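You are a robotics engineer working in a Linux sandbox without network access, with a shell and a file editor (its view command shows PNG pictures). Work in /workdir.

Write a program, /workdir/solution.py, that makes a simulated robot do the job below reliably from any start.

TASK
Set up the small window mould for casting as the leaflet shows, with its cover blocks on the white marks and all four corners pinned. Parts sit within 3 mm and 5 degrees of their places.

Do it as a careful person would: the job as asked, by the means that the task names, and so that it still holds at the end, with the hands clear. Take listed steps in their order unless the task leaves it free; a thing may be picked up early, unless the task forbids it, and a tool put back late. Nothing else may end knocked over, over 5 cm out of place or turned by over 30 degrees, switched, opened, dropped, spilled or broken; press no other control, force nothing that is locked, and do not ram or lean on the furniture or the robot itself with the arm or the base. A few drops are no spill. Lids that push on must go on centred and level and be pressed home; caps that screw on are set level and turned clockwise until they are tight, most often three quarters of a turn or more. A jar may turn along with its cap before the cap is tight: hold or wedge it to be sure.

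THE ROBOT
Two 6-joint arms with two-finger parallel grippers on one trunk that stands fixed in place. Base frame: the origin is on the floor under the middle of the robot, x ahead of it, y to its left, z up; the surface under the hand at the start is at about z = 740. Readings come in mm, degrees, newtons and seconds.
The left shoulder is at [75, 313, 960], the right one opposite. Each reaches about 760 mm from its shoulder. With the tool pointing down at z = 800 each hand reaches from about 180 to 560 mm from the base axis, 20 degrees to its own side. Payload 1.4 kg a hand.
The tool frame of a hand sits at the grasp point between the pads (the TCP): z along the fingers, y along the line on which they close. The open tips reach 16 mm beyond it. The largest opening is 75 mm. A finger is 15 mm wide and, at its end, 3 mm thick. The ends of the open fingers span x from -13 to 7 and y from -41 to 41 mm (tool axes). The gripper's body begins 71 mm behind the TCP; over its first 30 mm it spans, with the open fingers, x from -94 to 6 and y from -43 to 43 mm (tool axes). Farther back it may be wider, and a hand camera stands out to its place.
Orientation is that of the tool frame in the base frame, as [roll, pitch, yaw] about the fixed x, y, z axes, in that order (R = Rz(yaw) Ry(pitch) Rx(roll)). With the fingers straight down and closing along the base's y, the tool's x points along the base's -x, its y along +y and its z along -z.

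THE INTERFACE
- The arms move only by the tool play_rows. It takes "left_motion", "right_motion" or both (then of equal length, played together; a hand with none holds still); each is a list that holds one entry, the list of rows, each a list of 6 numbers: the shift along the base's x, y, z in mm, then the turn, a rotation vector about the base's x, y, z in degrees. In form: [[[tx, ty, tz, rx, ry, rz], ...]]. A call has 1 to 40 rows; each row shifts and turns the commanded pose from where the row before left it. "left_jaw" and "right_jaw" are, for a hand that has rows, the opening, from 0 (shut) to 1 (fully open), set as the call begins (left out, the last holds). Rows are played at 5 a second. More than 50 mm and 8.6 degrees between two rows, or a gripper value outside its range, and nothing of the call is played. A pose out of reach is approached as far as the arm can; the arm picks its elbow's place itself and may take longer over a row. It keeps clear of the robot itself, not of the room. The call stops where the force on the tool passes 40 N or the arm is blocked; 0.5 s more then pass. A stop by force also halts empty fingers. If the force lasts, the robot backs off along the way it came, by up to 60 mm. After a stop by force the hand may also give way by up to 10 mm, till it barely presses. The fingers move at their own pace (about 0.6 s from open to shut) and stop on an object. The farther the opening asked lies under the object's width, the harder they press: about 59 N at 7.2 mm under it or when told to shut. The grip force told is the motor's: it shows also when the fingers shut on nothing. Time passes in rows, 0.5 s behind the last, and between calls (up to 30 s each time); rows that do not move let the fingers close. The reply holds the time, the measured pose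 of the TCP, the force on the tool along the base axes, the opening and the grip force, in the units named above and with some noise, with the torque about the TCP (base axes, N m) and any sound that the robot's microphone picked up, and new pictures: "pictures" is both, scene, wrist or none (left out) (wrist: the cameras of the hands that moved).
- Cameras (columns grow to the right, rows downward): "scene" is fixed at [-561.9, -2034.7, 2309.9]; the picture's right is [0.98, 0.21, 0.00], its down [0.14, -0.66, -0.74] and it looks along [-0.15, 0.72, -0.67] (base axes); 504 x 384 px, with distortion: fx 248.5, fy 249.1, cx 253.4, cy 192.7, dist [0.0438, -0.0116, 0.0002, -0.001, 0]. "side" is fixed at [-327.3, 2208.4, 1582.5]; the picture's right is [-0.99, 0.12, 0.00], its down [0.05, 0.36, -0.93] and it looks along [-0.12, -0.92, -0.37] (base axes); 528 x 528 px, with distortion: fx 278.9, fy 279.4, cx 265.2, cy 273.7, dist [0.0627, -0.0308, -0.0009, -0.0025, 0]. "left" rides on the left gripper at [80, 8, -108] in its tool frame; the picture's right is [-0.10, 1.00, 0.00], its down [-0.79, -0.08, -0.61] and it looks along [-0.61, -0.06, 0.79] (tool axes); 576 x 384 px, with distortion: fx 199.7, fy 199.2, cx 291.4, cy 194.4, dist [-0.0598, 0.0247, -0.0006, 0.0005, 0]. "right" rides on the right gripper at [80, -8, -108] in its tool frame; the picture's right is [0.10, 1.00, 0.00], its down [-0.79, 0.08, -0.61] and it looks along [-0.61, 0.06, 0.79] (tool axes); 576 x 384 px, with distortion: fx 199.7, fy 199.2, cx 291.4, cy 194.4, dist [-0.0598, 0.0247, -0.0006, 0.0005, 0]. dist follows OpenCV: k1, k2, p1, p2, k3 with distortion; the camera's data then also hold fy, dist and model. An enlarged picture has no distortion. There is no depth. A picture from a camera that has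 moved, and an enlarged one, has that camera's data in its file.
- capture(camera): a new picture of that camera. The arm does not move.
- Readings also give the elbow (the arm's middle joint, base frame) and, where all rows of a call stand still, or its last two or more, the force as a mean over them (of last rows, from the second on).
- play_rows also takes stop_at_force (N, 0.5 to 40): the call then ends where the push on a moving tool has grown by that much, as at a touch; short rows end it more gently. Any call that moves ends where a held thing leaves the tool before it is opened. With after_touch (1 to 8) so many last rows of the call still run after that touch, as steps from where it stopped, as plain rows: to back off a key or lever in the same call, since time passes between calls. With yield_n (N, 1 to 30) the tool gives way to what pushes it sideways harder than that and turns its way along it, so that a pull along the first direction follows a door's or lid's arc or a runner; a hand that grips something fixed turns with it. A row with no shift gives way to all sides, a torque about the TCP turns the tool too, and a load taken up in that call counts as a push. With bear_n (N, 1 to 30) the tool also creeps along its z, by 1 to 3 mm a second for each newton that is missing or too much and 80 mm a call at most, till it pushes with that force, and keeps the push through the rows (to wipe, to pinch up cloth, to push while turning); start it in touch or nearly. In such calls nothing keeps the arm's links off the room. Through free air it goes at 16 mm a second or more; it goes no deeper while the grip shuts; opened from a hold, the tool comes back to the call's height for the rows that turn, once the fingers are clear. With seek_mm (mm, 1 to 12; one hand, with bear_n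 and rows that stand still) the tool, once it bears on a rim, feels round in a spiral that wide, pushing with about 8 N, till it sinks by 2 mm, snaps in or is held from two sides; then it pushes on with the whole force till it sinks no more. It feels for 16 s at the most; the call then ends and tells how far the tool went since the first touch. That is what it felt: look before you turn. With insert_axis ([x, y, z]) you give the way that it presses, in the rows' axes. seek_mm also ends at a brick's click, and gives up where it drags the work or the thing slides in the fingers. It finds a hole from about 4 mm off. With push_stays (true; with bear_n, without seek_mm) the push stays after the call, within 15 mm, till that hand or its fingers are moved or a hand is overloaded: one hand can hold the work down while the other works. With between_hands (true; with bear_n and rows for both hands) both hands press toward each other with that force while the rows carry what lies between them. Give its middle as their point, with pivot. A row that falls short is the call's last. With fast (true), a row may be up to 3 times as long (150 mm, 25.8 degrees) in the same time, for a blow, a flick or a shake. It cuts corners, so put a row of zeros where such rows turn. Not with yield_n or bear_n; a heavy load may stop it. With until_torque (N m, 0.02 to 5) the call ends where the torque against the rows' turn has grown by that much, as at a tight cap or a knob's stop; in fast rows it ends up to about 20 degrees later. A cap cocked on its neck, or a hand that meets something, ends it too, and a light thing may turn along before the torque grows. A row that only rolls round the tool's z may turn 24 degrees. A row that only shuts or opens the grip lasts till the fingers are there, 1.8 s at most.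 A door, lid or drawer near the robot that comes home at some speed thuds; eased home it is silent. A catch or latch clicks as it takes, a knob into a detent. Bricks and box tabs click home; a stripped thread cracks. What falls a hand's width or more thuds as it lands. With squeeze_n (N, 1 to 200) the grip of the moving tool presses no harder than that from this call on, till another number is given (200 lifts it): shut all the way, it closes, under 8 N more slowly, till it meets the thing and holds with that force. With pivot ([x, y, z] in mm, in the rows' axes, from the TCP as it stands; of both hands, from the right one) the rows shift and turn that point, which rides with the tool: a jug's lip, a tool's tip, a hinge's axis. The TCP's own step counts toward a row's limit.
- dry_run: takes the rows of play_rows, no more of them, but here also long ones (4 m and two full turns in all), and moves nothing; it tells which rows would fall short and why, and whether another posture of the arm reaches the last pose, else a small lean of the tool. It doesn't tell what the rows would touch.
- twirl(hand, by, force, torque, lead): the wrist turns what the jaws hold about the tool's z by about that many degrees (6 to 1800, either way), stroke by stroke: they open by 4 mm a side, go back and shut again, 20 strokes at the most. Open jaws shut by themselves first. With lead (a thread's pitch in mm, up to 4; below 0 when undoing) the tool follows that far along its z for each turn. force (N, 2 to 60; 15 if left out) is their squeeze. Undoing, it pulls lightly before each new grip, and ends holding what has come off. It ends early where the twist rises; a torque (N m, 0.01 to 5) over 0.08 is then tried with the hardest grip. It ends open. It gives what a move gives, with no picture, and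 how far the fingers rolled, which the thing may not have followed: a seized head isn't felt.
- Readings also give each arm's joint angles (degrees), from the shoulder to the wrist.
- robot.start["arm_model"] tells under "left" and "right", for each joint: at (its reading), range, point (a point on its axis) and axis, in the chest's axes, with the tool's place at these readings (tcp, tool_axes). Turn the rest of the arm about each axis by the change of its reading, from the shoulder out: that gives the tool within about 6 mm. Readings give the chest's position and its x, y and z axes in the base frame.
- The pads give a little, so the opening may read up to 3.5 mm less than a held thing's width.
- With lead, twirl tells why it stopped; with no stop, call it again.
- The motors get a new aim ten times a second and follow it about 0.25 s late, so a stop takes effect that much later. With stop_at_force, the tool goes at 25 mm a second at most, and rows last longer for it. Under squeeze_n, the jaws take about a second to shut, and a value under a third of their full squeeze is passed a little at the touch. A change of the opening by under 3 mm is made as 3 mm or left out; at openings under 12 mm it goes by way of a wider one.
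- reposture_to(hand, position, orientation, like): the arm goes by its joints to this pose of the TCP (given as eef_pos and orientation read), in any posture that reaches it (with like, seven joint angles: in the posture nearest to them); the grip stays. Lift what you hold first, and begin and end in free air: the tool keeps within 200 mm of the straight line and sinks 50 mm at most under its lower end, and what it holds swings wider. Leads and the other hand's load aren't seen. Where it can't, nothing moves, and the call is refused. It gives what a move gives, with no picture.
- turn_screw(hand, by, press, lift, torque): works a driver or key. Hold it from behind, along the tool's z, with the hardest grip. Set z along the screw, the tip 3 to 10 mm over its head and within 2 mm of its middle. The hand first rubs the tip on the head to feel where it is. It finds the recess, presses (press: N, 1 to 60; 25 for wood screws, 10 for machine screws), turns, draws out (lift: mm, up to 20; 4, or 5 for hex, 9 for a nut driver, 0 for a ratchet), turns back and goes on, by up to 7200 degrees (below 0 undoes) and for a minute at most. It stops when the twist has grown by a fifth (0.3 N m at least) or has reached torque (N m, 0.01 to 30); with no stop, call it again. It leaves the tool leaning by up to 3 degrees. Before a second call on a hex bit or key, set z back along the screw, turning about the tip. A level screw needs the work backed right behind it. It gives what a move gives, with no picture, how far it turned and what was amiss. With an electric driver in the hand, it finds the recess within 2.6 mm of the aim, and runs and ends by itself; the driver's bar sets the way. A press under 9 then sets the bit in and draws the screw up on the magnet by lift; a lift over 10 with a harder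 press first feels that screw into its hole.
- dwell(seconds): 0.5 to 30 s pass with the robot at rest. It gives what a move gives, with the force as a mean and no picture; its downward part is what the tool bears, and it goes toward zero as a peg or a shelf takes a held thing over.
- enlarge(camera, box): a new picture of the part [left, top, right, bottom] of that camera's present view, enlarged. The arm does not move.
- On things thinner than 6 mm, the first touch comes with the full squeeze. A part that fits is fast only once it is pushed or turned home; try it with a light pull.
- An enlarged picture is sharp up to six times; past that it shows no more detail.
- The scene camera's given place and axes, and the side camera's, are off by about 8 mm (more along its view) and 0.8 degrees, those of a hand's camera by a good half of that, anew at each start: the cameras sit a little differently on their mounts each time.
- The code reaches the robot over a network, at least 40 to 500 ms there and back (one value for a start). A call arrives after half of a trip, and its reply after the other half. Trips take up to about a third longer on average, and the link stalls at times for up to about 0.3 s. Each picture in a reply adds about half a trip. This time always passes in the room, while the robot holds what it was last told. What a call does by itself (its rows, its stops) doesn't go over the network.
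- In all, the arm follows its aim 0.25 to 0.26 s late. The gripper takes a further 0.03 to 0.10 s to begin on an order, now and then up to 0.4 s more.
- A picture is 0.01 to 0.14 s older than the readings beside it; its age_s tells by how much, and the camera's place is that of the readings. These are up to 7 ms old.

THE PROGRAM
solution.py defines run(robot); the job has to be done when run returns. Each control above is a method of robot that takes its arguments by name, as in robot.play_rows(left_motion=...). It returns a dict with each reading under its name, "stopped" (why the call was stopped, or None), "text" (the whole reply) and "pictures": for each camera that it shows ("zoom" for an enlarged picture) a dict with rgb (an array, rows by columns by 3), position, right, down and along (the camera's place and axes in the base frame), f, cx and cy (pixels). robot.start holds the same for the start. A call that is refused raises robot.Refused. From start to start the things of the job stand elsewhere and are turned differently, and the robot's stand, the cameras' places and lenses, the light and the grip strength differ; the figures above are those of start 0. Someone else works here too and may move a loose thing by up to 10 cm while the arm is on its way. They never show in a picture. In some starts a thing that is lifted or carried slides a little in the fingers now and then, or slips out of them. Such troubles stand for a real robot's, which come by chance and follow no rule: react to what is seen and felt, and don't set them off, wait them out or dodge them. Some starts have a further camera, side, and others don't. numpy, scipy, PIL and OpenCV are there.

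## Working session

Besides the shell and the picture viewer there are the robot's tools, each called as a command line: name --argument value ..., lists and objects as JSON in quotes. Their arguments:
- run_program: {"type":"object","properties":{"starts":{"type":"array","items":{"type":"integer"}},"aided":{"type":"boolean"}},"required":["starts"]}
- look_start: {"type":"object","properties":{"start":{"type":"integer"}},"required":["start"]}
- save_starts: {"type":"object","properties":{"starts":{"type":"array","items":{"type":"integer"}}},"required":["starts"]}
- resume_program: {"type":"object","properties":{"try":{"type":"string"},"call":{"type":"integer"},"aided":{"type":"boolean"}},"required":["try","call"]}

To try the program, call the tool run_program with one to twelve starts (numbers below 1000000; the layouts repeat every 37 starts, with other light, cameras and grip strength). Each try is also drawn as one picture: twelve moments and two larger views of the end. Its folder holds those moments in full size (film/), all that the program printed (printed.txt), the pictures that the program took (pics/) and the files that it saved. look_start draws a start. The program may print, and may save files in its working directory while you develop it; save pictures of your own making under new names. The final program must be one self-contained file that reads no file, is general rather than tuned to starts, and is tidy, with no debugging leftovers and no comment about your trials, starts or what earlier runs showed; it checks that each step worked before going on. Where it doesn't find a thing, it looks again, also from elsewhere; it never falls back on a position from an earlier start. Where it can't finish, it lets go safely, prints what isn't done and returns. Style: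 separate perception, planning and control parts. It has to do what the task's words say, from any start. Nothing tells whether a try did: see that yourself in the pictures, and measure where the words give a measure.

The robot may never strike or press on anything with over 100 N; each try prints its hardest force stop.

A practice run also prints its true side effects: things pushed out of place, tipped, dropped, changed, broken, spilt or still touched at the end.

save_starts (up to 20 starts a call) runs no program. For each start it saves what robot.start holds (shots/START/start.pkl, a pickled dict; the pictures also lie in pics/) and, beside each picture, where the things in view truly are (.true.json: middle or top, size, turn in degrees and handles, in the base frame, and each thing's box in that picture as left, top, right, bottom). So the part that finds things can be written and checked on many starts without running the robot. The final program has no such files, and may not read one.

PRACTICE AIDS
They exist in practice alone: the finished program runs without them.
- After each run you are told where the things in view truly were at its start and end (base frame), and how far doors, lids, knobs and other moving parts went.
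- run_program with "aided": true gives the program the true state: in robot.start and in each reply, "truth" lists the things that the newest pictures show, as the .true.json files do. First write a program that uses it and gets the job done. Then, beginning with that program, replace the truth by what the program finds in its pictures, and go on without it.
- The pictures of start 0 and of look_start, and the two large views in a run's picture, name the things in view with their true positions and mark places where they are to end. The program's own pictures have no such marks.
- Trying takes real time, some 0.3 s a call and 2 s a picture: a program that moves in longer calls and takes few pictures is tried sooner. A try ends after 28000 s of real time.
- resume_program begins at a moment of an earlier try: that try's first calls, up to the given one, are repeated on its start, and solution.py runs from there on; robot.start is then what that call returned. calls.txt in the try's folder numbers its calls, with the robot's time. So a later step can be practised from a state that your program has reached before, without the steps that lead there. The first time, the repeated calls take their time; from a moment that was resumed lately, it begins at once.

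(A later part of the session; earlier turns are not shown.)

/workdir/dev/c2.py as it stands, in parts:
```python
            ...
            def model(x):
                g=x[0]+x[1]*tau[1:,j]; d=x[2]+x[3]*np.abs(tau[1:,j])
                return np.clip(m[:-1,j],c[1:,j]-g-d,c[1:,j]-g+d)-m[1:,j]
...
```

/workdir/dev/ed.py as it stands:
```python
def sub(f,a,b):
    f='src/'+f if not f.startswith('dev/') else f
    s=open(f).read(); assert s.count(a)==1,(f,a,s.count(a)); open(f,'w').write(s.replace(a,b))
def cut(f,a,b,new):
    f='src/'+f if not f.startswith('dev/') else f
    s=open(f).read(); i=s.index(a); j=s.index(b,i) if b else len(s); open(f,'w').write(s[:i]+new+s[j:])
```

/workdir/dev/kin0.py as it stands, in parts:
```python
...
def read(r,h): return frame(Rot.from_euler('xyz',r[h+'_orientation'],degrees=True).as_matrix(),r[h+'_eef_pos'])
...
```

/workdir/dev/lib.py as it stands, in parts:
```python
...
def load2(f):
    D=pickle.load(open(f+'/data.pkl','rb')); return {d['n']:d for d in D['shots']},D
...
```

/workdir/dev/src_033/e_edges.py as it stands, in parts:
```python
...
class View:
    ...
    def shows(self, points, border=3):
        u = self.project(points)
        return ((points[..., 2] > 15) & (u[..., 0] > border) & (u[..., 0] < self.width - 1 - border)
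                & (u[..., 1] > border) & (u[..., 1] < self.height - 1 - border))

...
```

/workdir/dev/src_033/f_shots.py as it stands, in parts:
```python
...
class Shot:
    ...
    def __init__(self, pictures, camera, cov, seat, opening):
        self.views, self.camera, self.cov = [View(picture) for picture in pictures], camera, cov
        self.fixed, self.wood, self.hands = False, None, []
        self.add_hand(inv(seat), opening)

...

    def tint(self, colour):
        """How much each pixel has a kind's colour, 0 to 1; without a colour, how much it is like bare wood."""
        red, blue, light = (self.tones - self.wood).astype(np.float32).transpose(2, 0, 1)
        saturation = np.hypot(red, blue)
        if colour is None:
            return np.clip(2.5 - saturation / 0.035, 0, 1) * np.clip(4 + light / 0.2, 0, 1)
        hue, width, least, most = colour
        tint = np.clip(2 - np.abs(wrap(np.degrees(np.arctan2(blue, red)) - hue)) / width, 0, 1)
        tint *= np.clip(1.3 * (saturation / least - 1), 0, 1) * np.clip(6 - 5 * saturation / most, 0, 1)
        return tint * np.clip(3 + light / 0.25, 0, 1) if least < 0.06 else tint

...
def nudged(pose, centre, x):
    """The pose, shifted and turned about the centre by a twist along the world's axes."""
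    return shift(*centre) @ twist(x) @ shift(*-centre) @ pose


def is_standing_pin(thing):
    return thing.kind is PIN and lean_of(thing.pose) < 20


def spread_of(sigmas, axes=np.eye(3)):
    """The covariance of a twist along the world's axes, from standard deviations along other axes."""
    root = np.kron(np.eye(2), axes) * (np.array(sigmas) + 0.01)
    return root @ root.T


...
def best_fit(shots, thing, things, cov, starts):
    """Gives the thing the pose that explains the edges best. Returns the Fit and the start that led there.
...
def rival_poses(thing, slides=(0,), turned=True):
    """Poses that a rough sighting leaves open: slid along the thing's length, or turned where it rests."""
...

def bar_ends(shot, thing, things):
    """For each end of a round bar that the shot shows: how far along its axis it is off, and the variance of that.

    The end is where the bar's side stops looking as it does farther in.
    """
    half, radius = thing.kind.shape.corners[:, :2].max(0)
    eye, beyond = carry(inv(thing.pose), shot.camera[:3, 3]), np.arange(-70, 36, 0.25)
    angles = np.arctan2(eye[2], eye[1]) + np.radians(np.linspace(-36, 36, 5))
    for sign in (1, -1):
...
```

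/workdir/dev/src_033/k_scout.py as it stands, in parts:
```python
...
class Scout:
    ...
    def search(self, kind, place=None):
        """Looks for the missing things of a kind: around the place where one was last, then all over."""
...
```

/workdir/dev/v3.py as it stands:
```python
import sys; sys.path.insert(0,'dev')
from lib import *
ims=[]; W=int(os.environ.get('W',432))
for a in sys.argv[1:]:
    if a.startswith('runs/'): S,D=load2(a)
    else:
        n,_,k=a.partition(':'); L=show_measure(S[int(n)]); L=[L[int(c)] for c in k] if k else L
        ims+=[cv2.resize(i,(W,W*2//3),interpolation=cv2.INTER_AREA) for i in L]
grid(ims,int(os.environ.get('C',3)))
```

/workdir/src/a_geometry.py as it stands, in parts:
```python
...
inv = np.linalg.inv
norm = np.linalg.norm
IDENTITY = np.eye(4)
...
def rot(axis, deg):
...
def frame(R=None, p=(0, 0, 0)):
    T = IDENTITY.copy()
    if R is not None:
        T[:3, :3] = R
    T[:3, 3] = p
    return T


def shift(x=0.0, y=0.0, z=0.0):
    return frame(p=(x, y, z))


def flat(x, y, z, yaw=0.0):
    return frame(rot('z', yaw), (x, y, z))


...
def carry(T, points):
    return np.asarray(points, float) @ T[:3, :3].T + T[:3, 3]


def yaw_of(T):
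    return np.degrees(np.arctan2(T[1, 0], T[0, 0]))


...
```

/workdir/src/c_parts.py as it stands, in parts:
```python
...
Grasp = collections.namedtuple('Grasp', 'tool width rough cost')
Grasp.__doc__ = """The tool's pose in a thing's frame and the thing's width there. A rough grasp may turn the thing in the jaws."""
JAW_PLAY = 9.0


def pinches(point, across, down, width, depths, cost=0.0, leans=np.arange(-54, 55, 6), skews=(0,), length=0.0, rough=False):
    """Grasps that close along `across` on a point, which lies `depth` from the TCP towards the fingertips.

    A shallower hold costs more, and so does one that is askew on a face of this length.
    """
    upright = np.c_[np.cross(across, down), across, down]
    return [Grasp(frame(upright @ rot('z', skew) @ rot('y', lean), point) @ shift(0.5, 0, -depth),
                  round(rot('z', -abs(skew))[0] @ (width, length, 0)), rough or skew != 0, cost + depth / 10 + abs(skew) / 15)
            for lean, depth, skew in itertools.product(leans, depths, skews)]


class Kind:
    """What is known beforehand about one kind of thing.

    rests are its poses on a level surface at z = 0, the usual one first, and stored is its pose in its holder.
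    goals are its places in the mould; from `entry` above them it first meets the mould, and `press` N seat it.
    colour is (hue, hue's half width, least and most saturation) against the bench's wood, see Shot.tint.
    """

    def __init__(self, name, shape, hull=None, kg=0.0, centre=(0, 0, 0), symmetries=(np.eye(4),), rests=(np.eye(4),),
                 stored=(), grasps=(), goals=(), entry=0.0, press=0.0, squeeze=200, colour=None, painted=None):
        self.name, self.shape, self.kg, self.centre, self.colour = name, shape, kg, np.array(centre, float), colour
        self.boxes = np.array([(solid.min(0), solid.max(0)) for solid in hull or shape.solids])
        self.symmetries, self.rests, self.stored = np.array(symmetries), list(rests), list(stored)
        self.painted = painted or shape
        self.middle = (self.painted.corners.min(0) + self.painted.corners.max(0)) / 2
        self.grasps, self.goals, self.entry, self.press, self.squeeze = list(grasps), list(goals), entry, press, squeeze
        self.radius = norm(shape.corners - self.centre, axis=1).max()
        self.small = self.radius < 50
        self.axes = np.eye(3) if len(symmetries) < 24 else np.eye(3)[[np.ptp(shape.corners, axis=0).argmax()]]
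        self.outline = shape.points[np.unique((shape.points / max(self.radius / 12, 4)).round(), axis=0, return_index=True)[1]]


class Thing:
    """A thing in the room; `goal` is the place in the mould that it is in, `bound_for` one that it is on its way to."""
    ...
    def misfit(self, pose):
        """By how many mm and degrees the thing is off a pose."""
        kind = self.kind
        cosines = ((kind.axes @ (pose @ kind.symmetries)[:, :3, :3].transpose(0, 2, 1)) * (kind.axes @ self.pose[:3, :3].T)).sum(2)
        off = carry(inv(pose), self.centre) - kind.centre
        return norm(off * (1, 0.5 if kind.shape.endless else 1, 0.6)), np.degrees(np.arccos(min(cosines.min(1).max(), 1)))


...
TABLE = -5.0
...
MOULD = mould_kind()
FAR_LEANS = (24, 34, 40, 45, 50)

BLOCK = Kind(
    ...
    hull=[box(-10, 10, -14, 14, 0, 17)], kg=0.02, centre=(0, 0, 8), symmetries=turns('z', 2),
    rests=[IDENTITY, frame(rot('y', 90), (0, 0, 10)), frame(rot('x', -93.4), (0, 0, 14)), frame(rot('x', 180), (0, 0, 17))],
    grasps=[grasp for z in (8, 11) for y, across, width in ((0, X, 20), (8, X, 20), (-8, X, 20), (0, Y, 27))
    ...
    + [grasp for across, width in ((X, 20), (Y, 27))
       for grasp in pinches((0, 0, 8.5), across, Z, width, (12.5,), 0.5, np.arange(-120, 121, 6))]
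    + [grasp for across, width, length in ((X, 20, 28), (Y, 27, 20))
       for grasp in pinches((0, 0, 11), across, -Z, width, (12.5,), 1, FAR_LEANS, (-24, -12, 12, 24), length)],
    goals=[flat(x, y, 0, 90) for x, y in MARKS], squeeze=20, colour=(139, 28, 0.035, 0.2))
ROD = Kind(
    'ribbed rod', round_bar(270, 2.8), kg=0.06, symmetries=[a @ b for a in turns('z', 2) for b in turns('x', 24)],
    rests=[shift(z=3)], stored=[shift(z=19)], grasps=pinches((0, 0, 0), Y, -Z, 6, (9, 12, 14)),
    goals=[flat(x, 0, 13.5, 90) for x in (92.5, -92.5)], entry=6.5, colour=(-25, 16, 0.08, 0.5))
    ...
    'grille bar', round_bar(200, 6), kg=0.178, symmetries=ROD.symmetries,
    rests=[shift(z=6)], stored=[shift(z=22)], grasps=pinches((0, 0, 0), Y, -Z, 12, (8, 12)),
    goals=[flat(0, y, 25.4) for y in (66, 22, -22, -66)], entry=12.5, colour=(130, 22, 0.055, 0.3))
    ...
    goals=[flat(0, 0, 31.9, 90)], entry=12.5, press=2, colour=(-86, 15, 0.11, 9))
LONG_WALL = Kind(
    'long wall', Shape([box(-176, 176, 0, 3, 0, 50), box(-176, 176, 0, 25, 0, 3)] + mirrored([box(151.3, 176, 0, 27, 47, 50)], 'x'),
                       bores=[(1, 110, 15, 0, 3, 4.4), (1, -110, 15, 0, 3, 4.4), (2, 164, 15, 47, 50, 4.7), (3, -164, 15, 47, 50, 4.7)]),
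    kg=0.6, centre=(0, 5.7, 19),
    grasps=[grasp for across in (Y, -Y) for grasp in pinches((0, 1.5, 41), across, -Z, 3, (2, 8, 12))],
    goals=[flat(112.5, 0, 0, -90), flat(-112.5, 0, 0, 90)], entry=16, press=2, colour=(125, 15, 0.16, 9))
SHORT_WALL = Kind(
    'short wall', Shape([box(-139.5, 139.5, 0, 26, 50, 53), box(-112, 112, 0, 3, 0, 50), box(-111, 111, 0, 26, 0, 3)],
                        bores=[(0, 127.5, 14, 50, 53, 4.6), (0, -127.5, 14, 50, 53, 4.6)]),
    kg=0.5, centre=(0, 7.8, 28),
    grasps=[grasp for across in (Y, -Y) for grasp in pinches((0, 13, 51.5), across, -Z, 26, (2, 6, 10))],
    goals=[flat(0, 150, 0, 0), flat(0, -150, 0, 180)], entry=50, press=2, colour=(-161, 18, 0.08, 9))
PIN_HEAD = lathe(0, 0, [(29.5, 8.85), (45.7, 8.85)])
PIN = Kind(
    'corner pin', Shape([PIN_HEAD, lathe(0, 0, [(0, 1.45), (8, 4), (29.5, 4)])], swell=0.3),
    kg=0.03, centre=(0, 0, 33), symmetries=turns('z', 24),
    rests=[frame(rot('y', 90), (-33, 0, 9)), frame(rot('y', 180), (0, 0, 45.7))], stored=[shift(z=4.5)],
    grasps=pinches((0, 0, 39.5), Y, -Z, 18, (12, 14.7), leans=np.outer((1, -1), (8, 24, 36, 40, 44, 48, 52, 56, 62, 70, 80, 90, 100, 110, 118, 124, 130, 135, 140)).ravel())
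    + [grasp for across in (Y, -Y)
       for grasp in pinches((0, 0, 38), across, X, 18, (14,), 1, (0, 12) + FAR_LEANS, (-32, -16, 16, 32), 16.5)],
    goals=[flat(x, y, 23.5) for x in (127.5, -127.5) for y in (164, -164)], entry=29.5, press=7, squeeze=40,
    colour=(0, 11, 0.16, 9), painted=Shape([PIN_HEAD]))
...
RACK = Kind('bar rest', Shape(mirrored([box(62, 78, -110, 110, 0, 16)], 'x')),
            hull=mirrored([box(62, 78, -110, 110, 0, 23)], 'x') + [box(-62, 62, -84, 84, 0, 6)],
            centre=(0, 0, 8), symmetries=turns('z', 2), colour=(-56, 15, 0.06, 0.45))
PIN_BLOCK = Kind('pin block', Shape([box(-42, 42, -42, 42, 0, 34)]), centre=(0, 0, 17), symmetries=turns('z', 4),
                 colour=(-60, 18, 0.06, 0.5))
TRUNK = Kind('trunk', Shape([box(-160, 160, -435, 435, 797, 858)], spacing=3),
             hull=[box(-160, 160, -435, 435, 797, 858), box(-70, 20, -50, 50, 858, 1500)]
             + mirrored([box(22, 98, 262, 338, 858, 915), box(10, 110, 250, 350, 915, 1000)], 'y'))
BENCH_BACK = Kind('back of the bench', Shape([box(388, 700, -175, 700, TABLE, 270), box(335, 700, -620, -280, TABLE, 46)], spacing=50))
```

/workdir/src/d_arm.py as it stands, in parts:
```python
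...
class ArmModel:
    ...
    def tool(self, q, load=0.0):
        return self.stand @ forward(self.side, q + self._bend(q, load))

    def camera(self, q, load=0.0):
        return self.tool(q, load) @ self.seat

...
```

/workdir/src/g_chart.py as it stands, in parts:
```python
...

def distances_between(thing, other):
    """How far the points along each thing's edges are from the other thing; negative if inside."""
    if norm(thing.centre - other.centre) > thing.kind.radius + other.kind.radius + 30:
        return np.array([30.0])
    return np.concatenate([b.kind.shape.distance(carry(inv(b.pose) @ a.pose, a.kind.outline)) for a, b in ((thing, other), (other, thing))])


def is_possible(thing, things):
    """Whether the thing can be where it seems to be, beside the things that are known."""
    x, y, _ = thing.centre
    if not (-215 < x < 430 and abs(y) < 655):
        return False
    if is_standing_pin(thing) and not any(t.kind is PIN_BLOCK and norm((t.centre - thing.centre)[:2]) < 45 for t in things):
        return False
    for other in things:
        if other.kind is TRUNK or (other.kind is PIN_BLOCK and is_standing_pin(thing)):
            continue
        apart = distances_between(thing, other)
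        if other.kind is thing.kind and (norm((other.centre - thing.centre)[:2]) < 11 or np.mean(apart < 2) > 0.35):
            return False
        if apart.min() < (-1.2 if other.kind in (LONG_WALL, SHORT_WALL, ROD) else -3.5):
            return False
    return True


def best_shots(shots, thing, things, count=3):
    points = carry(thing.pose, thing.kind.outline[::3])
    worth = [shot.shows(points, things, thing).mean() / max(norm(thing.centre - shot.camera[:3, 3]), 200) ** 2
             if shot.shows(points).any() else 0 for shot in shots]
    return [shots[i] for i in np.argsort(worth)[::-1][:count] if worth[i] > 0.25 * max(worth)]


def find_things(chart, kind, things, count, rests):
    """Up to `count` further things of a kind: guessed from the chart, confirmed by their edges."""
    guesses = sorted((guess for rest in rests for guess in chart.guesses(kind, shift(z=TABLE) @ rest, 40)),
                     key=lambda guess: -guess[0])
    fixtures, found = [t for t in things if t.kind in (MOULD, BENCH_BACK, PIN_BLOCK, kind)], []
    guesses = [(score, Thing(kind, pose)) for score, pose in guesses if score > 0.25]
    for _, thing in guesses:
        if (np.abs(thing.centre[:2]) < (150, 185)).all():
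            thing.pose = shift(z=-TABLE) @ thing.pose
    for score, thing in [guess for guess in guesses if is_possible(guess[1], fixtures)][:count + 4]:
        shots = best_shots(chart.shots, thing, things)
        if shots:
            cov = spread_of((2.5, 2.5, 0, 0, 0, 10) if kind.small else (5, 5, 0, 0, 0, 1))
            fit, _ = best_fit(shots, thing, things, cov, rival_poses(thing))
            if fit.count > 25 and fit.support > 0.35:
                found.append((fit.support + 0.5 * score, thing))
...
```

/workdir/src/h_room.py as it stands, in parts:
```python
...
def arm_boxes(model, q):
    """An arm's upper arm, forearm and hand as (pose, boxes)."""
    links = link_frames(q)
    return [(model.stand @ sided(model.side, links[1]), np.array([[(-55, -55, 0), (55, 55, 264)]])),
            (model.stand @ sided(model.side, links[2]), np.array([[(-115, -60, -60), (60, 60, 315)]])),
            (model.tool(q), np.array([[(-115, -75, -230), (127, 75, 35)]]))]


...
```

```bash
cd /workdir && export OMP_NUM_THREADS=1 && cat > dev/r3.py <<'E'
import glob,re,collections,numpy as np
R=collections.defaultdict(list)
for f in sorted(glob.glob('runs/03[23]*/log.txt')):
    ph=None
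    for l in open(f):
        if l.startswith('MOVE'): m=re.match(r'MOVE (\d+) (\w+ \w+) (\w)',l); kind,h=m[2],m[3]; ph='approach'
        elif l.startswith('  picked'): ph='hand'
        elif l.startswith('  lower'): ph='check' if 'True' in l else 'retry'
        elif l.startswith(('STATE','  CHECK')): ph=None
        elif l.startswith('    look'): cam=l.split()[2]
        elif l.startswith('      measure') and ph: R[kind,ph+('' if ph in('approach','check') else ' own' if cam==h else ' other')].append(float(re.search(r'sup(\S+)',l)[1]))
for k in sorted(R): v=np.sort(R[k]); print(k,len(v),'low',v[:4],'med',np.median(v).round(2))
E
python dev/r3.py; grep "MOVE 201" -A 16 runs/033_start9/log.txt | cut -c1-170
```

```text
('core frame', 'approach') 7 low [0.92 0.95 0.96 0.97] med 0.97
('core frame', 'check') 6 low [0.88 0.91 0.92 0.93] med 0.92
('core frame', 'hand own') 6 low [0.92 0.95 0.95 0.98] med 0.96
('corner pin', 'approach') 74 low [0.2  0.21 0.21 0.21] med 0.8
('corner pin', 'check') 74 low [0.3  0.41 0.41 0.55] med 0.89
('corner pin', 'hand other') 22 low [0.24 0.34 0.36 0.64] med 0.81
('corner pin', 'hand own') 44 low [0.13 0.37 0.38 0.75] med 0.88
('corner pin', 'retry other') 4 low [0.22 0.41 0.82 0.92] med 0.62
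('corner pin', 'retry own') 4 low [0.61 0.93 0.93 0.97] med 0.93
('cover block', 'approach') 31 low [0.8  0.89 0.9  0.9 ] med 0.97
('cover block', 'check') 21 low [0.81 0.87 0.9  0.92] med 0.94
('cover block', 'hand other') 3 low [0.47 0.81 0.83] med 0.81
('cover block', 'hand own') 15 low [0.68 0.75 0.78 0.84] med 0.96
('cover block', 'retry own') 1 low [0.82] med 0.82
('grille bar', 'approach') 15 low [0.6  0.69 0.74 0.87] med 0.93
('grille bar', 'check') 18 low [0.75 0.78 0.79 0.79] med 0.86
('long wall', 'approach') 16 low [0.7  0.74 0.87 0.9 ] med 0.94
('long wall', 'check') 15 low [0.64 0.85 0.88 0.89] med 0.9
('long wall', 'hand other') 10 low [0.87 0.9  0.91 0.92] med 0.94
('long wall', 'hand own') 14 low [0.87 0.93 0.97 0.98] med 0.99
('long wall', 'retry other') 2 low [0.92 0.93] med 0.92
('long wall', 'retry own') 2 low [0.98 1.  ] med 0.99
('ribbed rod', 'approach') 6 low [0.86 0.94 0.94 0.98] med 0.96
('ribbed rod', 'check') 8 low [0.74 0.84 0.86 0.88] med 0.89
('short wall', 'approach') 12 low [0.97 0.99 0.99 0.99] med 0.99
('short wall', 'check') 10 low [0.88 0.89 0.92 0.92] med 0.93
('short wall', 'hand other') 10 low [0.87 0.91 0.91 0.93] med 0.94
('short wall', 'hand own') 10 low [0.95 0.96 0.97 0.98] med 0.98
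('short wall', 'retry own') 1 low [0.97] med 0.97
MOVE 201 cover block right risk6.5 [ 282. -394.] lean36 -> [  92. -100.] lean36 goal grip[11.9  0.  10.1] askew0
    settle 205 x1 [ 0.5 -0.2  2.6 -0.1 -0.4  0.1]
    look 207 r free
      measure n272 sup0.90 sc104 d[ 1.  -0.1  0.  -0.  -0.1  1.2] sig[1.  1.2 0.3] cam[-0.3  0.1 -0.5] err[-0.9 -0.5  0.5] yaw-0 tilt0
    settle 208 x1 [ 0.3  1.1 -1.5  0.   0.2  0. ]
  picked 211 opening 19.1
    settle 214 x2 [ 0.8  0.3  1.4 -0.1 -0.1 -0.1]
    look 216 r fix[ 0.4  0.1  0.4 -0.1 -0.1  0.1]
    look 219 l fix[-0.3  0.4 -0.   0.2  0.1 -0.1]
      measure n45 sup0.47 sc4 d[-2.2 -1.   6.6  0.2  1.9  0.5] sig[0.3 0.9 0.7] cam[ 0.  0. -0.] err[ 2.8 -1.  14.6] yaw-3 tilt0
    settle 223 x3 [-2.  -0.9 -2.3 -0.1  0.7  0.2]
    settle 228 x4 [-10.1  -3.8  -9.2  -1.1   2.2   0.1]
  lower 228 False [10.1  3.8 10.2  1.1 -2.2 -0.1]
    settle 231 x2 [-1.3 -0.3  0.2 -0.2  0.2 -0. ]
    look 233 r fix[ 0.2 -0.  -0.  -0.  -0.1 -0. ]
    look 236 l fix[ 0.7 -0.2 -0.7  0.1 -0.2 -0.2]
    settle 240 x3 [-1.5  0.9 -0.6 -0.1  0.2  0.3]
```

```bash
cd /workdir && cat src/a_geometry.py | sed -n 1,103p; sed -n 1,115p src/b_shape.py | grep -n "def \|class \|self\.[a-z_]* =" | cut -c1-170; cat dev/g9.py
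```

```text
"""Sets up the small window mould: cover blocks, rods, grille bars, core frame, walls, pins.

Parts: geometry and part models, perception, the arm's model, control, planning, the job.
Units are mm and degrees; poses are 4x4 matrices.
"""
import collections
import contextlib
import functools
import itertools

import cv2
import numpy as np
from scipy import ndimage
from scipy.linalg import block_diag
from scipy.sparse.csgraph import dijkstra
from scipy.spatial import ConvexHull
from scipy.spatial.transform import Rotation

inv = np.linalg.inv
norm = np.linalg.norm
IDENTITY = np.eye(4)


# ============================================================================ geometry

def rot(axis, deg):
    c, s = np.cos(np.radians(deg)), np.sin(np.radians(deg))
    if axis == 'x':
        return np.array([[1, 0, 0], [0, c, -s], [0, s, c]])
    if axis == 'y':
        return np.array([[c, 0, s], [0, 1, 0], [-s, 0, c]])
    return np.array([[c, -s, 0], [s, c, 0], [0, 0, 1]])


def frame(R=None, p=(0, 0, 0)):
    T = IDENTITY.copy()
    if R is not None:
        T[:3, :3] = R
    T[:3, 3] = p
    return T


def shift(x=0.0, y=0.0, z=0.0):
    return frame(p=(x, y, z))


def flat(x, y, z, yaw=0.0):
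    return frame(rot('z', yaw), (x, y, z))


def rotvec(R):
    return np.degrees(Rotation.from_matrix(R).as_rotvec())


def twist(v):
    """The pose of a shift and a rotation vector."""
    return frame(cv2.Rodrigues(np.radians(np.asarray(v[3:6], float)))[0], v[:3])


def untwist(T):
    return np.concatenate([T[..., :3, 3], rotvec(T[..., :3, :3])], -1)


def step(A, B):
    """Shift and turn, along and about the base axes, that lead from pose A to pose B."""
    return np.r_[B[:3, 3] - A[:3, 3], rotvec(B[:3, :3] @ A[:3, :3].T)]


def stepped(A, v):
    return frame(twist(v)[:3, :3] @ A[:3, :3], A[:3, 3] + v[:3])


def way(start, *ends, pace=2.5):
    """Poses that lead from start through the ends in straight steps of `pace` mm at most."""
    poses = []
    for end in ends:
        v = step(start, end)
        count = int(max(norm(v[:3]), 4 * norm(v[3:])) / pace) + 1
        poses += [stepped(start, v * (i + 1) / count) for i in range(count)]
        start = end
    return np.array(poses)


def carry(T, points):
    return np.asarray(points, float) @ T[:3, :3].T + T[:3, 3]


def yaw_of(T):
    return np.degrees(np.arctan2(T[1, 0], T[0, 0]))


def lean_of(T):
    return np.degrees(np.arccos(np.clip(T[2, 2], -1, 1)))


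def wrap(deg, period=360.0):
    return (deg + period / 2) % period - period / 2


def unit(v):
    return v / np.maximum(norm(v, axis=-1, keepdims=True), 1e-9)


3:def box(x0, x1, y0, y1, z0, z1):
7:def ring(x, y, z, radius, sides=24):
12:def lathe(x, y, profile):
17:def prism(profile, x0, x1):
22:def ball_round(points):
27:class Shape:
34:    def __init__(self, solids, outlines=(), bores=(), spacing=1.0, swell=0.1, endless=False):
35:        self.bores, self.swell, self.endless = bores, swell, endless
37:        self.corners = np.vstack(list(solids) + list(outlines))
38:        self.solids, self.planes = list(solids), []
39:        self.middles, self.radii = (np.array(column) for column in zip(*map(ball_round, solids)))
40:        self.middle, self.radius = ball_round(self.corners)
51:    def _add_solid(self, corners, first):
63:    def _sample(self, edges, spacing):
76:        self.points, self.tangents, self.drawn = points[keep], tangents[keep], drawn[keep]
77:        self.length, self.smooth = rows[keep, 3], rows[keep, 4] > 0
79:        self.outward = self.swell * unit(self.face1 + self.face2)
80:        self.lot = np.arange(keep.sum()) * 0.6180339887 % 1
82:        self.lengthwise = (np.abs(self.tangents[:, 0]) > 0.99) & (size[0] > 4 * size[1:].max())
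84:    def _is_crease(self, points, tangents, normals, smooth):
91:    def contains(self, points, margin=0.0):
94:    def distance(self, points):
98:    def hides(self, eye, points, margin=-0.05):
from g8 import *
def err(t,tr):
    if not tr: return 999,0
    x=min(tr,key=lambda x:norm(x.centre-t.centre)); d=norm(x.centre-t.centre)
    a=min(norm(rotvec((inv(x.pose@S)@t.pose)[:3,:3])) for S in t.kind.symmetries)
    return d,a
for s in map(int,sys.argv[1:]):
    S,truth,things=prepared(RUNS[s]); C=Chart(S,things[1]); t0=time.time(); line=f'{s}:'
    for k in (LONG_WALL,SHORT_WALL,FRAME,PIN_BLOCK,BAR,ROD,RACK,PIN,BLOCK):
        n=len(k.goals) or 1; tr=[x for x in truth if x.kind is k]
        rests=k.stored if k in(ROD,BAR) else k.rests+k.stored
        F=find_things(C,k,things,n+(k in(BLOCK,PIN)),rests); things+=F[:n]
        line+=f' {k.name.split()[-1]}'+('!' if len(F)<n else '')+'['+' '.join('%.0f/%.0f'%(100*t.dev[0],100*t.dev[1])+(':%.0f,%.0f'%err(t,tr) if max(err(t,tr)[0]/2,err(t,tr)[1]/8)>1 else '') for t in F)+']'
    print(line,round(time.time()-t0),flush=True)
    pickle.dump(([(t.kind.name,t.pose) for t in things]),open(f'dev/found{s}.pkl','wb'))
```

```bash
cd /workdir && export OMP_NUM_THREADS=1 && W=480 C=3 python dev/v3.py runs/033_start9 207:1 216:1 219:1 233:1 236:1 219:0; python - <<'E'
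import sys; sys.path.insert(0,'dev')
from lib import *
S,D=load2('runs/033_start9')
for n in (216,219,233,236):
    d=S[n]; print(n,[(carry(D['world'],t['centre']),t['yaw'],t['tilt']) for t in d['truth'] if t['name']=='cover block'],[carry(P,(0,0,8.5)) for k,P,g in d['things'] if k=='cover block' and not g])
E
```

```text
216 [(array([ -93., -100.,    8.]), -90.0, 0), (array([ 93., 100.,   8.]), 90.0, 0), (array([  87., -100.,   11.]), -87.0, 0)] [array([ 92.05, -99.94,  19.04])]
219 [(array([ -93., -100.,    8.]), -90.0, 0), (array([ 93., 100.,   8.]), 90.0, 0), (array([-92., 101.,   8.]), 90.0, 0), (array([  87., -100.,   11.]), -87.0, 0)] [array([ 92.05, -99.94,  19.04])]
233 [(array([ -93., -100.,    8.]), -90.0, 0), (array([ 93., 100.,   8.]), 90.0, 0), (array([-92., 101.,   8.]), 90.0, 0), (array([ 89., -99.,  15.]), -89.0, 34)] [array([ 93.9 , -99.84,  20.3 ])]
236 [(array([ -93., -100.,    8.]), -90.0, 0), (array([ 93., 100.,   8.]), 90.0, 0), (array([-92., 101.,   8.]), 90.0, 0), (array([ 89., -99.,  15.]), -89.0, 34)] [array([ 93.9 , -99.84,  20.3 ])]
```

View /workdir/pics/mont.png

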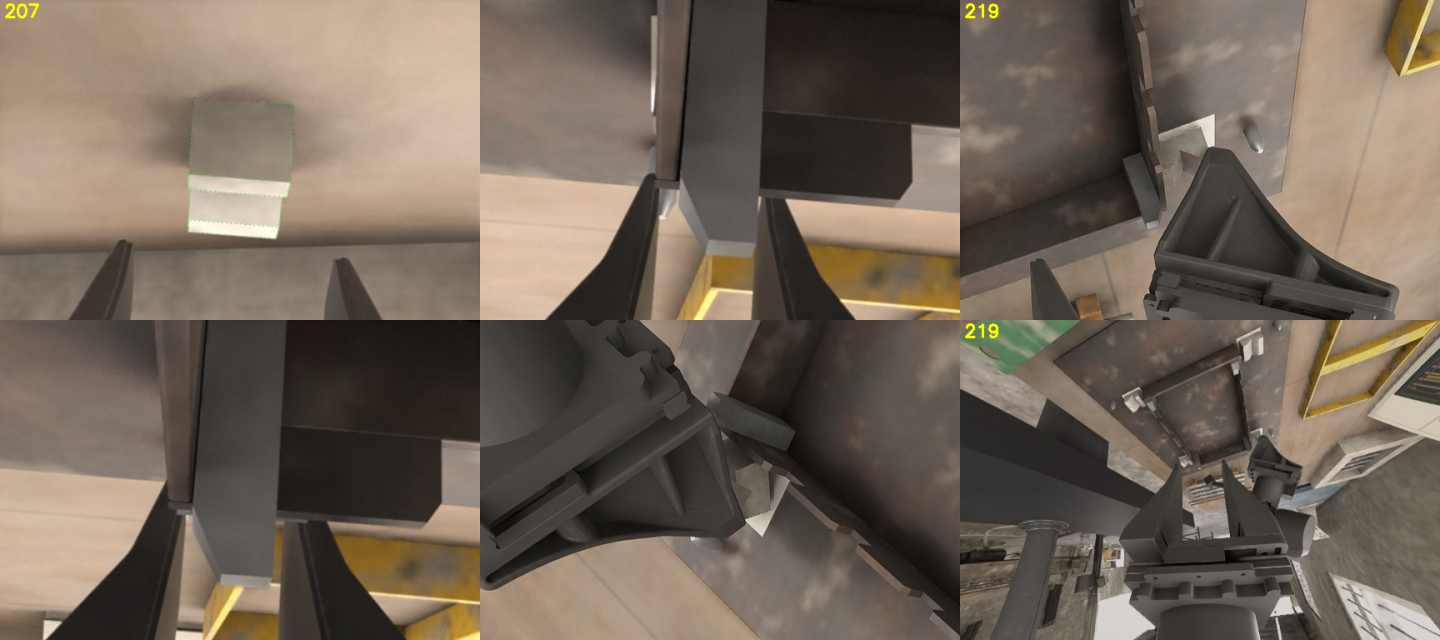

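```bash
cd /workdir && cp -r src dev/src_034 && cat dev/ed.py && cat > dev/ee.py <<'E'
from ed import *
f='c_parts'
sub(f,'''def pinches(point, across, down, width, depths, cost=0.0, leans=np.arange(-54, 55, 6), skews=(0,), length=0.0, rough=False):
    """Grasps that close along `across` on a point, which lies `depth` from the TCP towards the fingertips.

    A shallower hold costs more, and so does one that is askew on a face of this length.
    """
    upright = np.c_[np.cross(across, down), across, down]
    return [Grasp(frame(upright @ rot('z', skew) @ rot('y', lean), point) @ shift(0.5, 0, -depth),
                  round(rot('z', -abs(skew))[0] @ (width, length, 0)), rough or skew != 0, cost + depth / 10 + abs(skew) / 15)
            for lean, depth, skew in itertools.product(leans, depths, skews)]
''','''def pinches(point, across, down, width, depths, cost=0.0, leans=range(-54, 55, 6), rough=False):
    """Grasps that close along `across` on a point, which lies `depth` from the TCP towards the fingertips.

    A shallower hold costs more.
    """
    upright = np.c_[np.cross(across, down), across, down]
    return [Grasp(frame(upright @ rot('y', lean), point) @ shift(0.5, 0, -depth), width, rough, cost + depth / 10)
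            for lean, depth in itertools.product(leans, depths)]
''')
sub(f,'''    rests are its poses on a level surface at z = 0, the usual one first, and stored is its pose in its holder.
''','''    rests are its poses on a level surface at z = 0, the usual one first; after a fall it may be in one of `lies`.
    stored is its pose in its holder. painted is the part of its shape that has its colour and on which it rests.
''')
sub(f,'''symmetries=(np.eye(4),), rests=(np.eye(4),),
                 stored=(), grasps''','''symmetries=(IDENTITY,), rests=(LEVEL,), falls=(),
                 stored=(), grasps''')
sub(f,'''        self.symmetries, self.rests, self.stored = np.array(symmetries), list(rests), list(stored)
        self.painted = painted or shape
''','''        self.symmetries, self.stored, self.painted = np.array(symmetries), list(stored), painted or shape
        self.lies = [frame(R, (0, 0, -(self.painted.corners @ R[2]).min())) for R in (*rests, *falls)]
        self.rests = self.lies[:len(rests)]
''')
sub(f,"JAW_PLAY = 9.0\n","JAW_PLAY = 9.0\nLEVEL = np.eye(3)\n")
sub(f,"FAR_LEANS = (24, 34, 40, 45, 50)\n","TOPPLED = [rot('x', roll) for roll in (90, -90, 30, 60, -45)]\n")
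sub(f,"rests=[IDENTITY, frame(rot('y', 90), (0, 0, 10)), frame(rot('x', -93.4), (0, 0, 14)), frame(rot('x', 180), (0, 0, 17))],","rests=[LEVEL, rot('y', 90), rot('x', -93.4), rot('x', 180)],")
sub(f,'''np.arange(-120, 121, 6))]
    + [grasp for across, width, length in ((X, 20, 28), (Y, 27, 20))
       for grasp in pinches((0, 0, 11), across, -Z, width, (12.5,), 1, FAR_LEANS, (-24, -12, 12, 24), length)],
''','''range(-120, 121, 6))],
''')
sub(f,"rests=[shift(z=3)], stored","stored")
sub(f,"rests=[shift(z=6)], stored","stored")
sub(f,"(9, 12, 14)),","(9, 12, 14)),")
sub(f,"12, (8, 12)),","12, (8, 12, 14)),")
sub(f,'''    kg=0.6, centre=(0, 5.7, 19),
    grasps=[grasp for across in (Y, -Y) for grasp in pinches((0, 1.5, 41), across, -Z, 3, (2, 8, 12))],''','''    kg=0.6, centre=(0, 5.7, 19), falls=TOPPLED,
    grasps=[grasp for across in (Y, -Y) for grasp in pinches((0, 1.5, 41), across, -Z, 3, (2, 8, 12))] + BY_THE_FOOT,''')
sub(f,'''    kg=0.5, centre=(0, 7.8, 28),
    grasps=[grasp for across in (Y, -Y) for grasp in pinches((0, 13, 51.5), across, -Z, 26, (2, 6, 10))],''','''    kg=0.5, centre=(0, 7.8, 28), falls=TOPPLED,
    grasps=[grasp for across in (Y, -Y) for grasp in pinches((0, 13, 51.5), across, -Z, 26, (2, 6, 10))] + BY_THE_FOOT,''')
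sub(f,"LONG_WALL = Kind(","BY_THE_FOOT = [grasp for across in (Z, -Z) for grasp in pinches((0, 16, 1.5), across, -Y, 3, (7, 11), 1, rough=True)]\nLONG_WALL = Kind(")
sub(f,"rests=[frame(rot('y', 90), (-33, 0, 9)), frame(rot('y', 180), (0, 0, 45.7))], stored","rests=[rot('y', 90), rot('y', 180)], falls=[LEVEL], stored")
sub(f,'''leans=np.outer((1, -1), (8, 24, 36, 40, 44, 48, 52, 56, 62, 70, 80, 90, 100, 110, 118, 124, 130, 135, 140)).ravel())
    + [grasp for across in (Y, -Y)
       for grasp in pinches((0, 0, 38), across, X, 18, (14,), 1, (0, 12) + FAR_LEANS, (-32, -16, 16, 32), 16.5)],
''','''leans=[sign * lean for sign in (1, -1) for lean in PIN_LEANS])
    + [grasp for across in (Z, -Z) for grasp in pinches((0, 0, 22.85), across, X, 46, (11,), 3, rough=True)],
''')
sub(f,"PIN = Kind(","PIN_LEANS = (8, 24, 36, 40, 44, 48, 52, 56, 62, 70, 80, 90, 100, 110, 118, 124, 130, 135, 140)\nPIN = Kind(")

f='f_shots'
sub(f,'''        self.fixed, self.wood, self.hands = False, None, []
''','''        self.fixed, self.wood, self.hands, self.tints = False, None, [], {}
''')
sub(f,'''    def tint(self, colour):
        """How much each pixel has a kind's colour, 0 to 1; without a colour, how much it is like bare wood."""
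''','''    def tint(self, colour):
        """How much each pixel has a kind's colour, 0 to 1; without a colour, how much it is like bare wood."""
        if colour not in self.tints:
            self.tints = {colour: self._tint(colour)}
        return self.tints[colour]

    def _tint(self, colour):
''')
sub(f,'''def bar_ends(''','''def tumbled_poses(thing):
    """The poses of a small thing in all the ways it can lie at its place; the rival poses of a large one."""
    kind = thing.kind
    if not kind.small:
        return rival_poses(thing, (0, -12, 12))
    place = np.r_[carry(thing.pose, kind.middle)[:2], carry(thing.pose, kind.painted.corners)[:, 2].min()]
    poses = [thing.pose]
    for rest, yaw in itertools.product(kind.lies, range(0, 360, 30)):
        pose = flat(*place, yaw) @ shift(*-carry(rest, kind.middle)[:2]) @ rest
        if all(Thing(kind, pose).misfit(other)[1] > 5 for other in poses):
            poses.append(pose)
    return poses


def slipped_poses(thing, tool):
    """The poses of a held thing after it has slid or turned between the pads."""
    pads = tool @ shift(z=11)
    return [pads @ frame(rot('y', turn), (x, 0, z)) @ inv(pads) @ thing.pose
            for turn, x, z in itertools.product((0, 14, -14, 28, -28), (0, 7, -7), (0, 7, -7))]


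def bar_ends(''')

f='g_chart'
cut(f,'def distances_between','ZZZ') if False else None
s=open('src/g_chart.py').read()
s=s[:s.index('def is_possible')]+'''def is_possible(thing, things):
    """Whether the thing can be where it seems to be, beside the things that are known."""
    x, y, _ = thing.centre
    if not (-215 < x < 430 and abs(y) < 655):
        return False
    if is_standing_pin(thing):
        holders = [(t.centre, 45) for t in things if t.kind is PIN_BLOCK] + [(goal[:3, 3], 7) for goal in PIN.goals]
        if not any(norm((place - thing.centre)[:2]) < reach for place, reach in holders):
            return False
        things = [other for other in things if other.kind is PIN]
    for other in (other for other in things if other.kind is not TRUNK):
        apart = distances_between(thing, other)
        if other.kind is thing.kind and (norm(other.centre - thing.centre) < 9 or np.mean(apart < 2) > 0.35):
            return False
        if apart.min() < (-1.2 if other.kind in (LONG_WALL, SHORT_WALL, ROD) else -3.5):
            return False
    return True


def ground_map(things):
    """A function that tells the height of the highest known surface at (x, y) places."""
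    low, cell, heights = np.array([-260, -700]), 2.0, np.full((380, 700), TABLE, np.float32)
    solids = [carry(t.pose, solid) for t in things if t.kind not in (TRUNK, BENCH_BACK) for solid in t.kind.shape.solids]
    for solid in sorted(solids, key=lambda solid: solid[:, 2].max()):
        outline = cv2.convexHull(((solid[:, :2] - low) / cell)[:, ::-1].astype(np.int32))
        cv2.fillConvexPoly(heights, outline, float(solid[:, 2].max()))
    return functools.partial(look_up, heights, low, cell)


def come_to_rest(thing, ground, leeway, slopes=(0,)):
    """Lays the thing on what is under it, at one of the slopes. Tells whether that was within `leeway` of its height."""
    points, centre = carry(thing.pose, thing.kind.painted.points[::3]), thing.centre
    heights, arms = ground(points[:, :2]), (points - centre)[:, :2]
    near = heights < points[:, 2].min() + leeway + np.max(slopes) * norm(arms, axis=1)
    tilts = np.array(list(itertools.product(slopes, slopes)))
    rises = (np.where(near, heights, TABLE) - points[:, 2] - tilts @ arms.T).max(1)
    best = np.argmin(rises + 10 * norm(tilts, axis=1))
    about_y, about_x = np.degrees(np.arctan(tilts[best])) * (-1, 1)
    thing.pose = nudged(thing.pose, centre, (0, 0, rises[best], about_x, about_y, 0))
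    return abs(rises[best]) < leeway


def best_shots(shots, thing, things, count=3):
    points = carry(thing.pose, thing.kind.outline[::3])
    worth = [shot.shows(points, things, thing).mean() / max(norm(thing.centre - shot.camera[:3, 3]), 200) ** 2
             if shot.shows(points).any() else 0 for shot in shots]
    return [shots[i] for i in np.argsort(worth)[::-1][:count] if worth[i] > 0.25 * max(worth)]


def laid_out(chart, kind, things):
    """Guessed (score, thing) of a kind, lying tidily on the bench or in its holder."""
    ground, guesses = ground_map(things), []
    holder_known = any(t.kind is (PIN_BLOCK if kind is PIN else RACK) for t in things)
    for rest in kind.stored if kind.shape.endless else kind.rests[:1] + kind.stored:
        for score, pose in chart.guesses(kind, shift(z=TABLE) @ rest, 40):
            if rest is kind.rests[0] or not holder_known or come_to_rest(Thing(kind, pose), ground, 6):
                guesses.append((score, Thing(kind, pose)))
    return guesses


def strewn(chart, kind, things):
    """Guessed (score, thing) of a kind, lying anyhow and on anything."""
    ground, guesses = ground_map(things), []
    slopes = (0,) if kind.small else np.linspace(-0.3, 0.3, 31)
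    for rest in kind.lies[:1] if kind.small else kind.lies:
        alike = []
        for level in TABLE + np.arange(0, 61 if kind.small or kind.shape.endless else 41, 10):
            for score, pose in chart.guesses(kind, shift(z=level) @ rest, 12):
                thing = Thing(kind, pose)
                if come_to_rest(thing, ground, 8, slopes):
                    alike.append((score, thing))
        for score, thing in sorted(alike, key=lambda guess: -guess[0]):
            if not any(np.less(thing.misfit(other.pose), (9, 180 if kind.small else 8)).all() for _, other in guesses):
                guesses.append((score, thing))
    return guesses


def loose_spread(thing):
    """The covariance of a pose that has been guessed for a thing lying anyhow."""
    return spread_of((2.5, 2.5, 2.5, 4, 4, 10) if thing.kind.small else (5, 5, 3, 6, 2, 1.5), rot('z', yaw_of(thing.pose)))


def find_things(chart, kind, things, count, fallen=False, phantoms=()):
    """Up to `count` further things of a kind: guessed from the chart, confirmed by their edges.

    Guesses count less near phantoms, things that turned out not to be there.
    """
    guesses = [(score - 0.3 * sum(t.kind is kind and norm(t.centre - thing.centre) < 0.15 * kind.radius + 10 for t in phantoms), thing)
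               for score, thing in (strewn if fallen else laid_out)(chart, kind, things) if score > 0.25]
    fixtures, found = [t for t in things if t.kind in (MOULD, BENCH_BACK, PIN_BLOCK, kind)], []
    possible = (guess for guess in sorted(guesses, key=lambda guess: -guess[0]) if is_possible(guess[1], fixtures))
    for score, thing in itertools.islice(possible, count + 4 + 2 * fallen):
        shots = best_shots(chart.shots, thing, things)
        if shots:
            cov = loose_spread(thing) if fallen else spread_of((2.5, 2.5, 0, 0, 0, 10) if kind.small else (5, 5, 0, 0, 0, 1))
            fit, _ = best_fit(shots, thing, things, cov, tumbled_poses(thing) if fallen else rival_poses(thing))
            if fit.count > 25 and fit.support > 0.35:
                found.append((fit.support + 0.5 * score, thing))
                thing.dev = (fit.support, score)
    accepted = []
    for merit, thing in sorted(found, key=lambda entry: -entry[0]):
        if len(accepted) < count and merit > (0.9 if kind.small else 0.7) - 0.1 * fallen and is_possible(thing, things + accepted):
            accepted.append(thing)
    return accepted
'''
open('src/g_chart.py','w').write(s)

f='h_room'
sub(f,"(model.tool(q), np.array([[(-115, -75, -230), (127, 75, 35)]]))]","(model.tool(q), np.array([[(-115, -75, -230), (127, 75, -58)], [(-95, -32, -58), (10, 32, -22)], [(-38, -16, -22), (10, 16, 18)]]))]")
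E
PYTHONPATH=dev python dev/ee.py; sed -n 88,115p src/b_shape.py
```

```text
def sub(f,a,b):
    f='src/'+f if not f.startswith('dev/') else f
    s=open(f).read(); assert s.count(a)==1,(f,a,s.count(a)); open(f,'w').write(s.replace(a,b))
def cut(f,a,b,new):
    f='src/'+f if not f.startswith('dev/') else f
    s=open(f).read(); i=s.index(a); j=s.index(b,i) if b else len(s); open(f,'w').write(s[:i]+new+s[j:])
                     for a in (np.arange(24) + 0.5) * np.pi / 12)
        return np.where(smooth, filled <= 12, (filled != 12) & (filled < 23))

    def contains(self, points, margin=0.0):
        return self.distance(points) < margin

    def distance(self, points):
        """About how far the points lie outside."""
        return np.min([(points @ planes[:, :3].T + planes[:, 3]).max(1) for planes in self.planes], axis=0)

    def hides(self, eye, points, margin=-0.05):
        """Which points this shape, grown by the margin, hides from the eye (all in its frame)."""
        rays, to_middles = points - eye, self.middles - eye
        squares, dots = (rays ** 2).sum(1), rays @ to_middles.T
        along = np.minimum(np.maximum(dots / squares[:, None], 0), 1)
        passes = (to_middles ** 2).sum(1) + along * (along * squares[:, None] - 2 * dots) < (self.radii + 2 * max(margin, 0)) ** 2
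        hidden = np.zeros(len(points), bool)
        for solid in np.flatnonzero(passes.any(0)):
            planes, near = self.planes[solid], passes[:, solid] & ~hidden
            for _, x, y, *ends, bore in (b for b in self.bores if b[0] == solid):
                cuts = [eye[:2] + rays[:, :2] * (z - eye[2]) / np.minimum(rays[:, 2:], -1e-6) for z in ends]
                near &= np.maximum(*(norm(cut - (x, y), axis=1) for cut in cuts)) > bore - margin
            slope = planes[:, :3] @ rays[near].T + 1e-9
            cut = (margin - planes[:, :3] @ eye - planes[:, 3])[:, None] / slope
            enter, leave = np.where(slope < 0, cut, 0).max(0), np.where(slope > 0, cut, 1).min(0)
            hidden[near] = np.maximum(enter, 0) < np.minimum(leave, 1 - 0.3 / np.sqrt(squares[near]))
        return hidden
Traceback (most recent call last):
  File "/workdir/dev/ee.py", line 3, in <module>
    sub(f,'''def pinches(point, across, down, width, depths, cost=0.0, leans=np.arange(-54, 55, 6), skews=(0,), length=0.0, rough=False):
    ~~~^^^^^^^^^^^^^^^^^^^^^^^^^^^^^^^^^^^^^^^^^^^^^^^^^^^^^^^^^^^^^^^^^^^^^^^^^^^^^^^^^^^^^^^^^^^^^^^^^^^^^^^^^^^^^^^^^^^^^^^^^^^^^^^^^^
  File "/workdir/dev/ed.py", line 3, in sub
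    s=open(f).read(); assert s.count(a)==1,(f,a,s.count(a)); open(f,'w').write(s.replace(a,b))
      ~~~~^^^
FileNotFoundError: [Errno 2] No such file or directory: 'src/c_parts'
```

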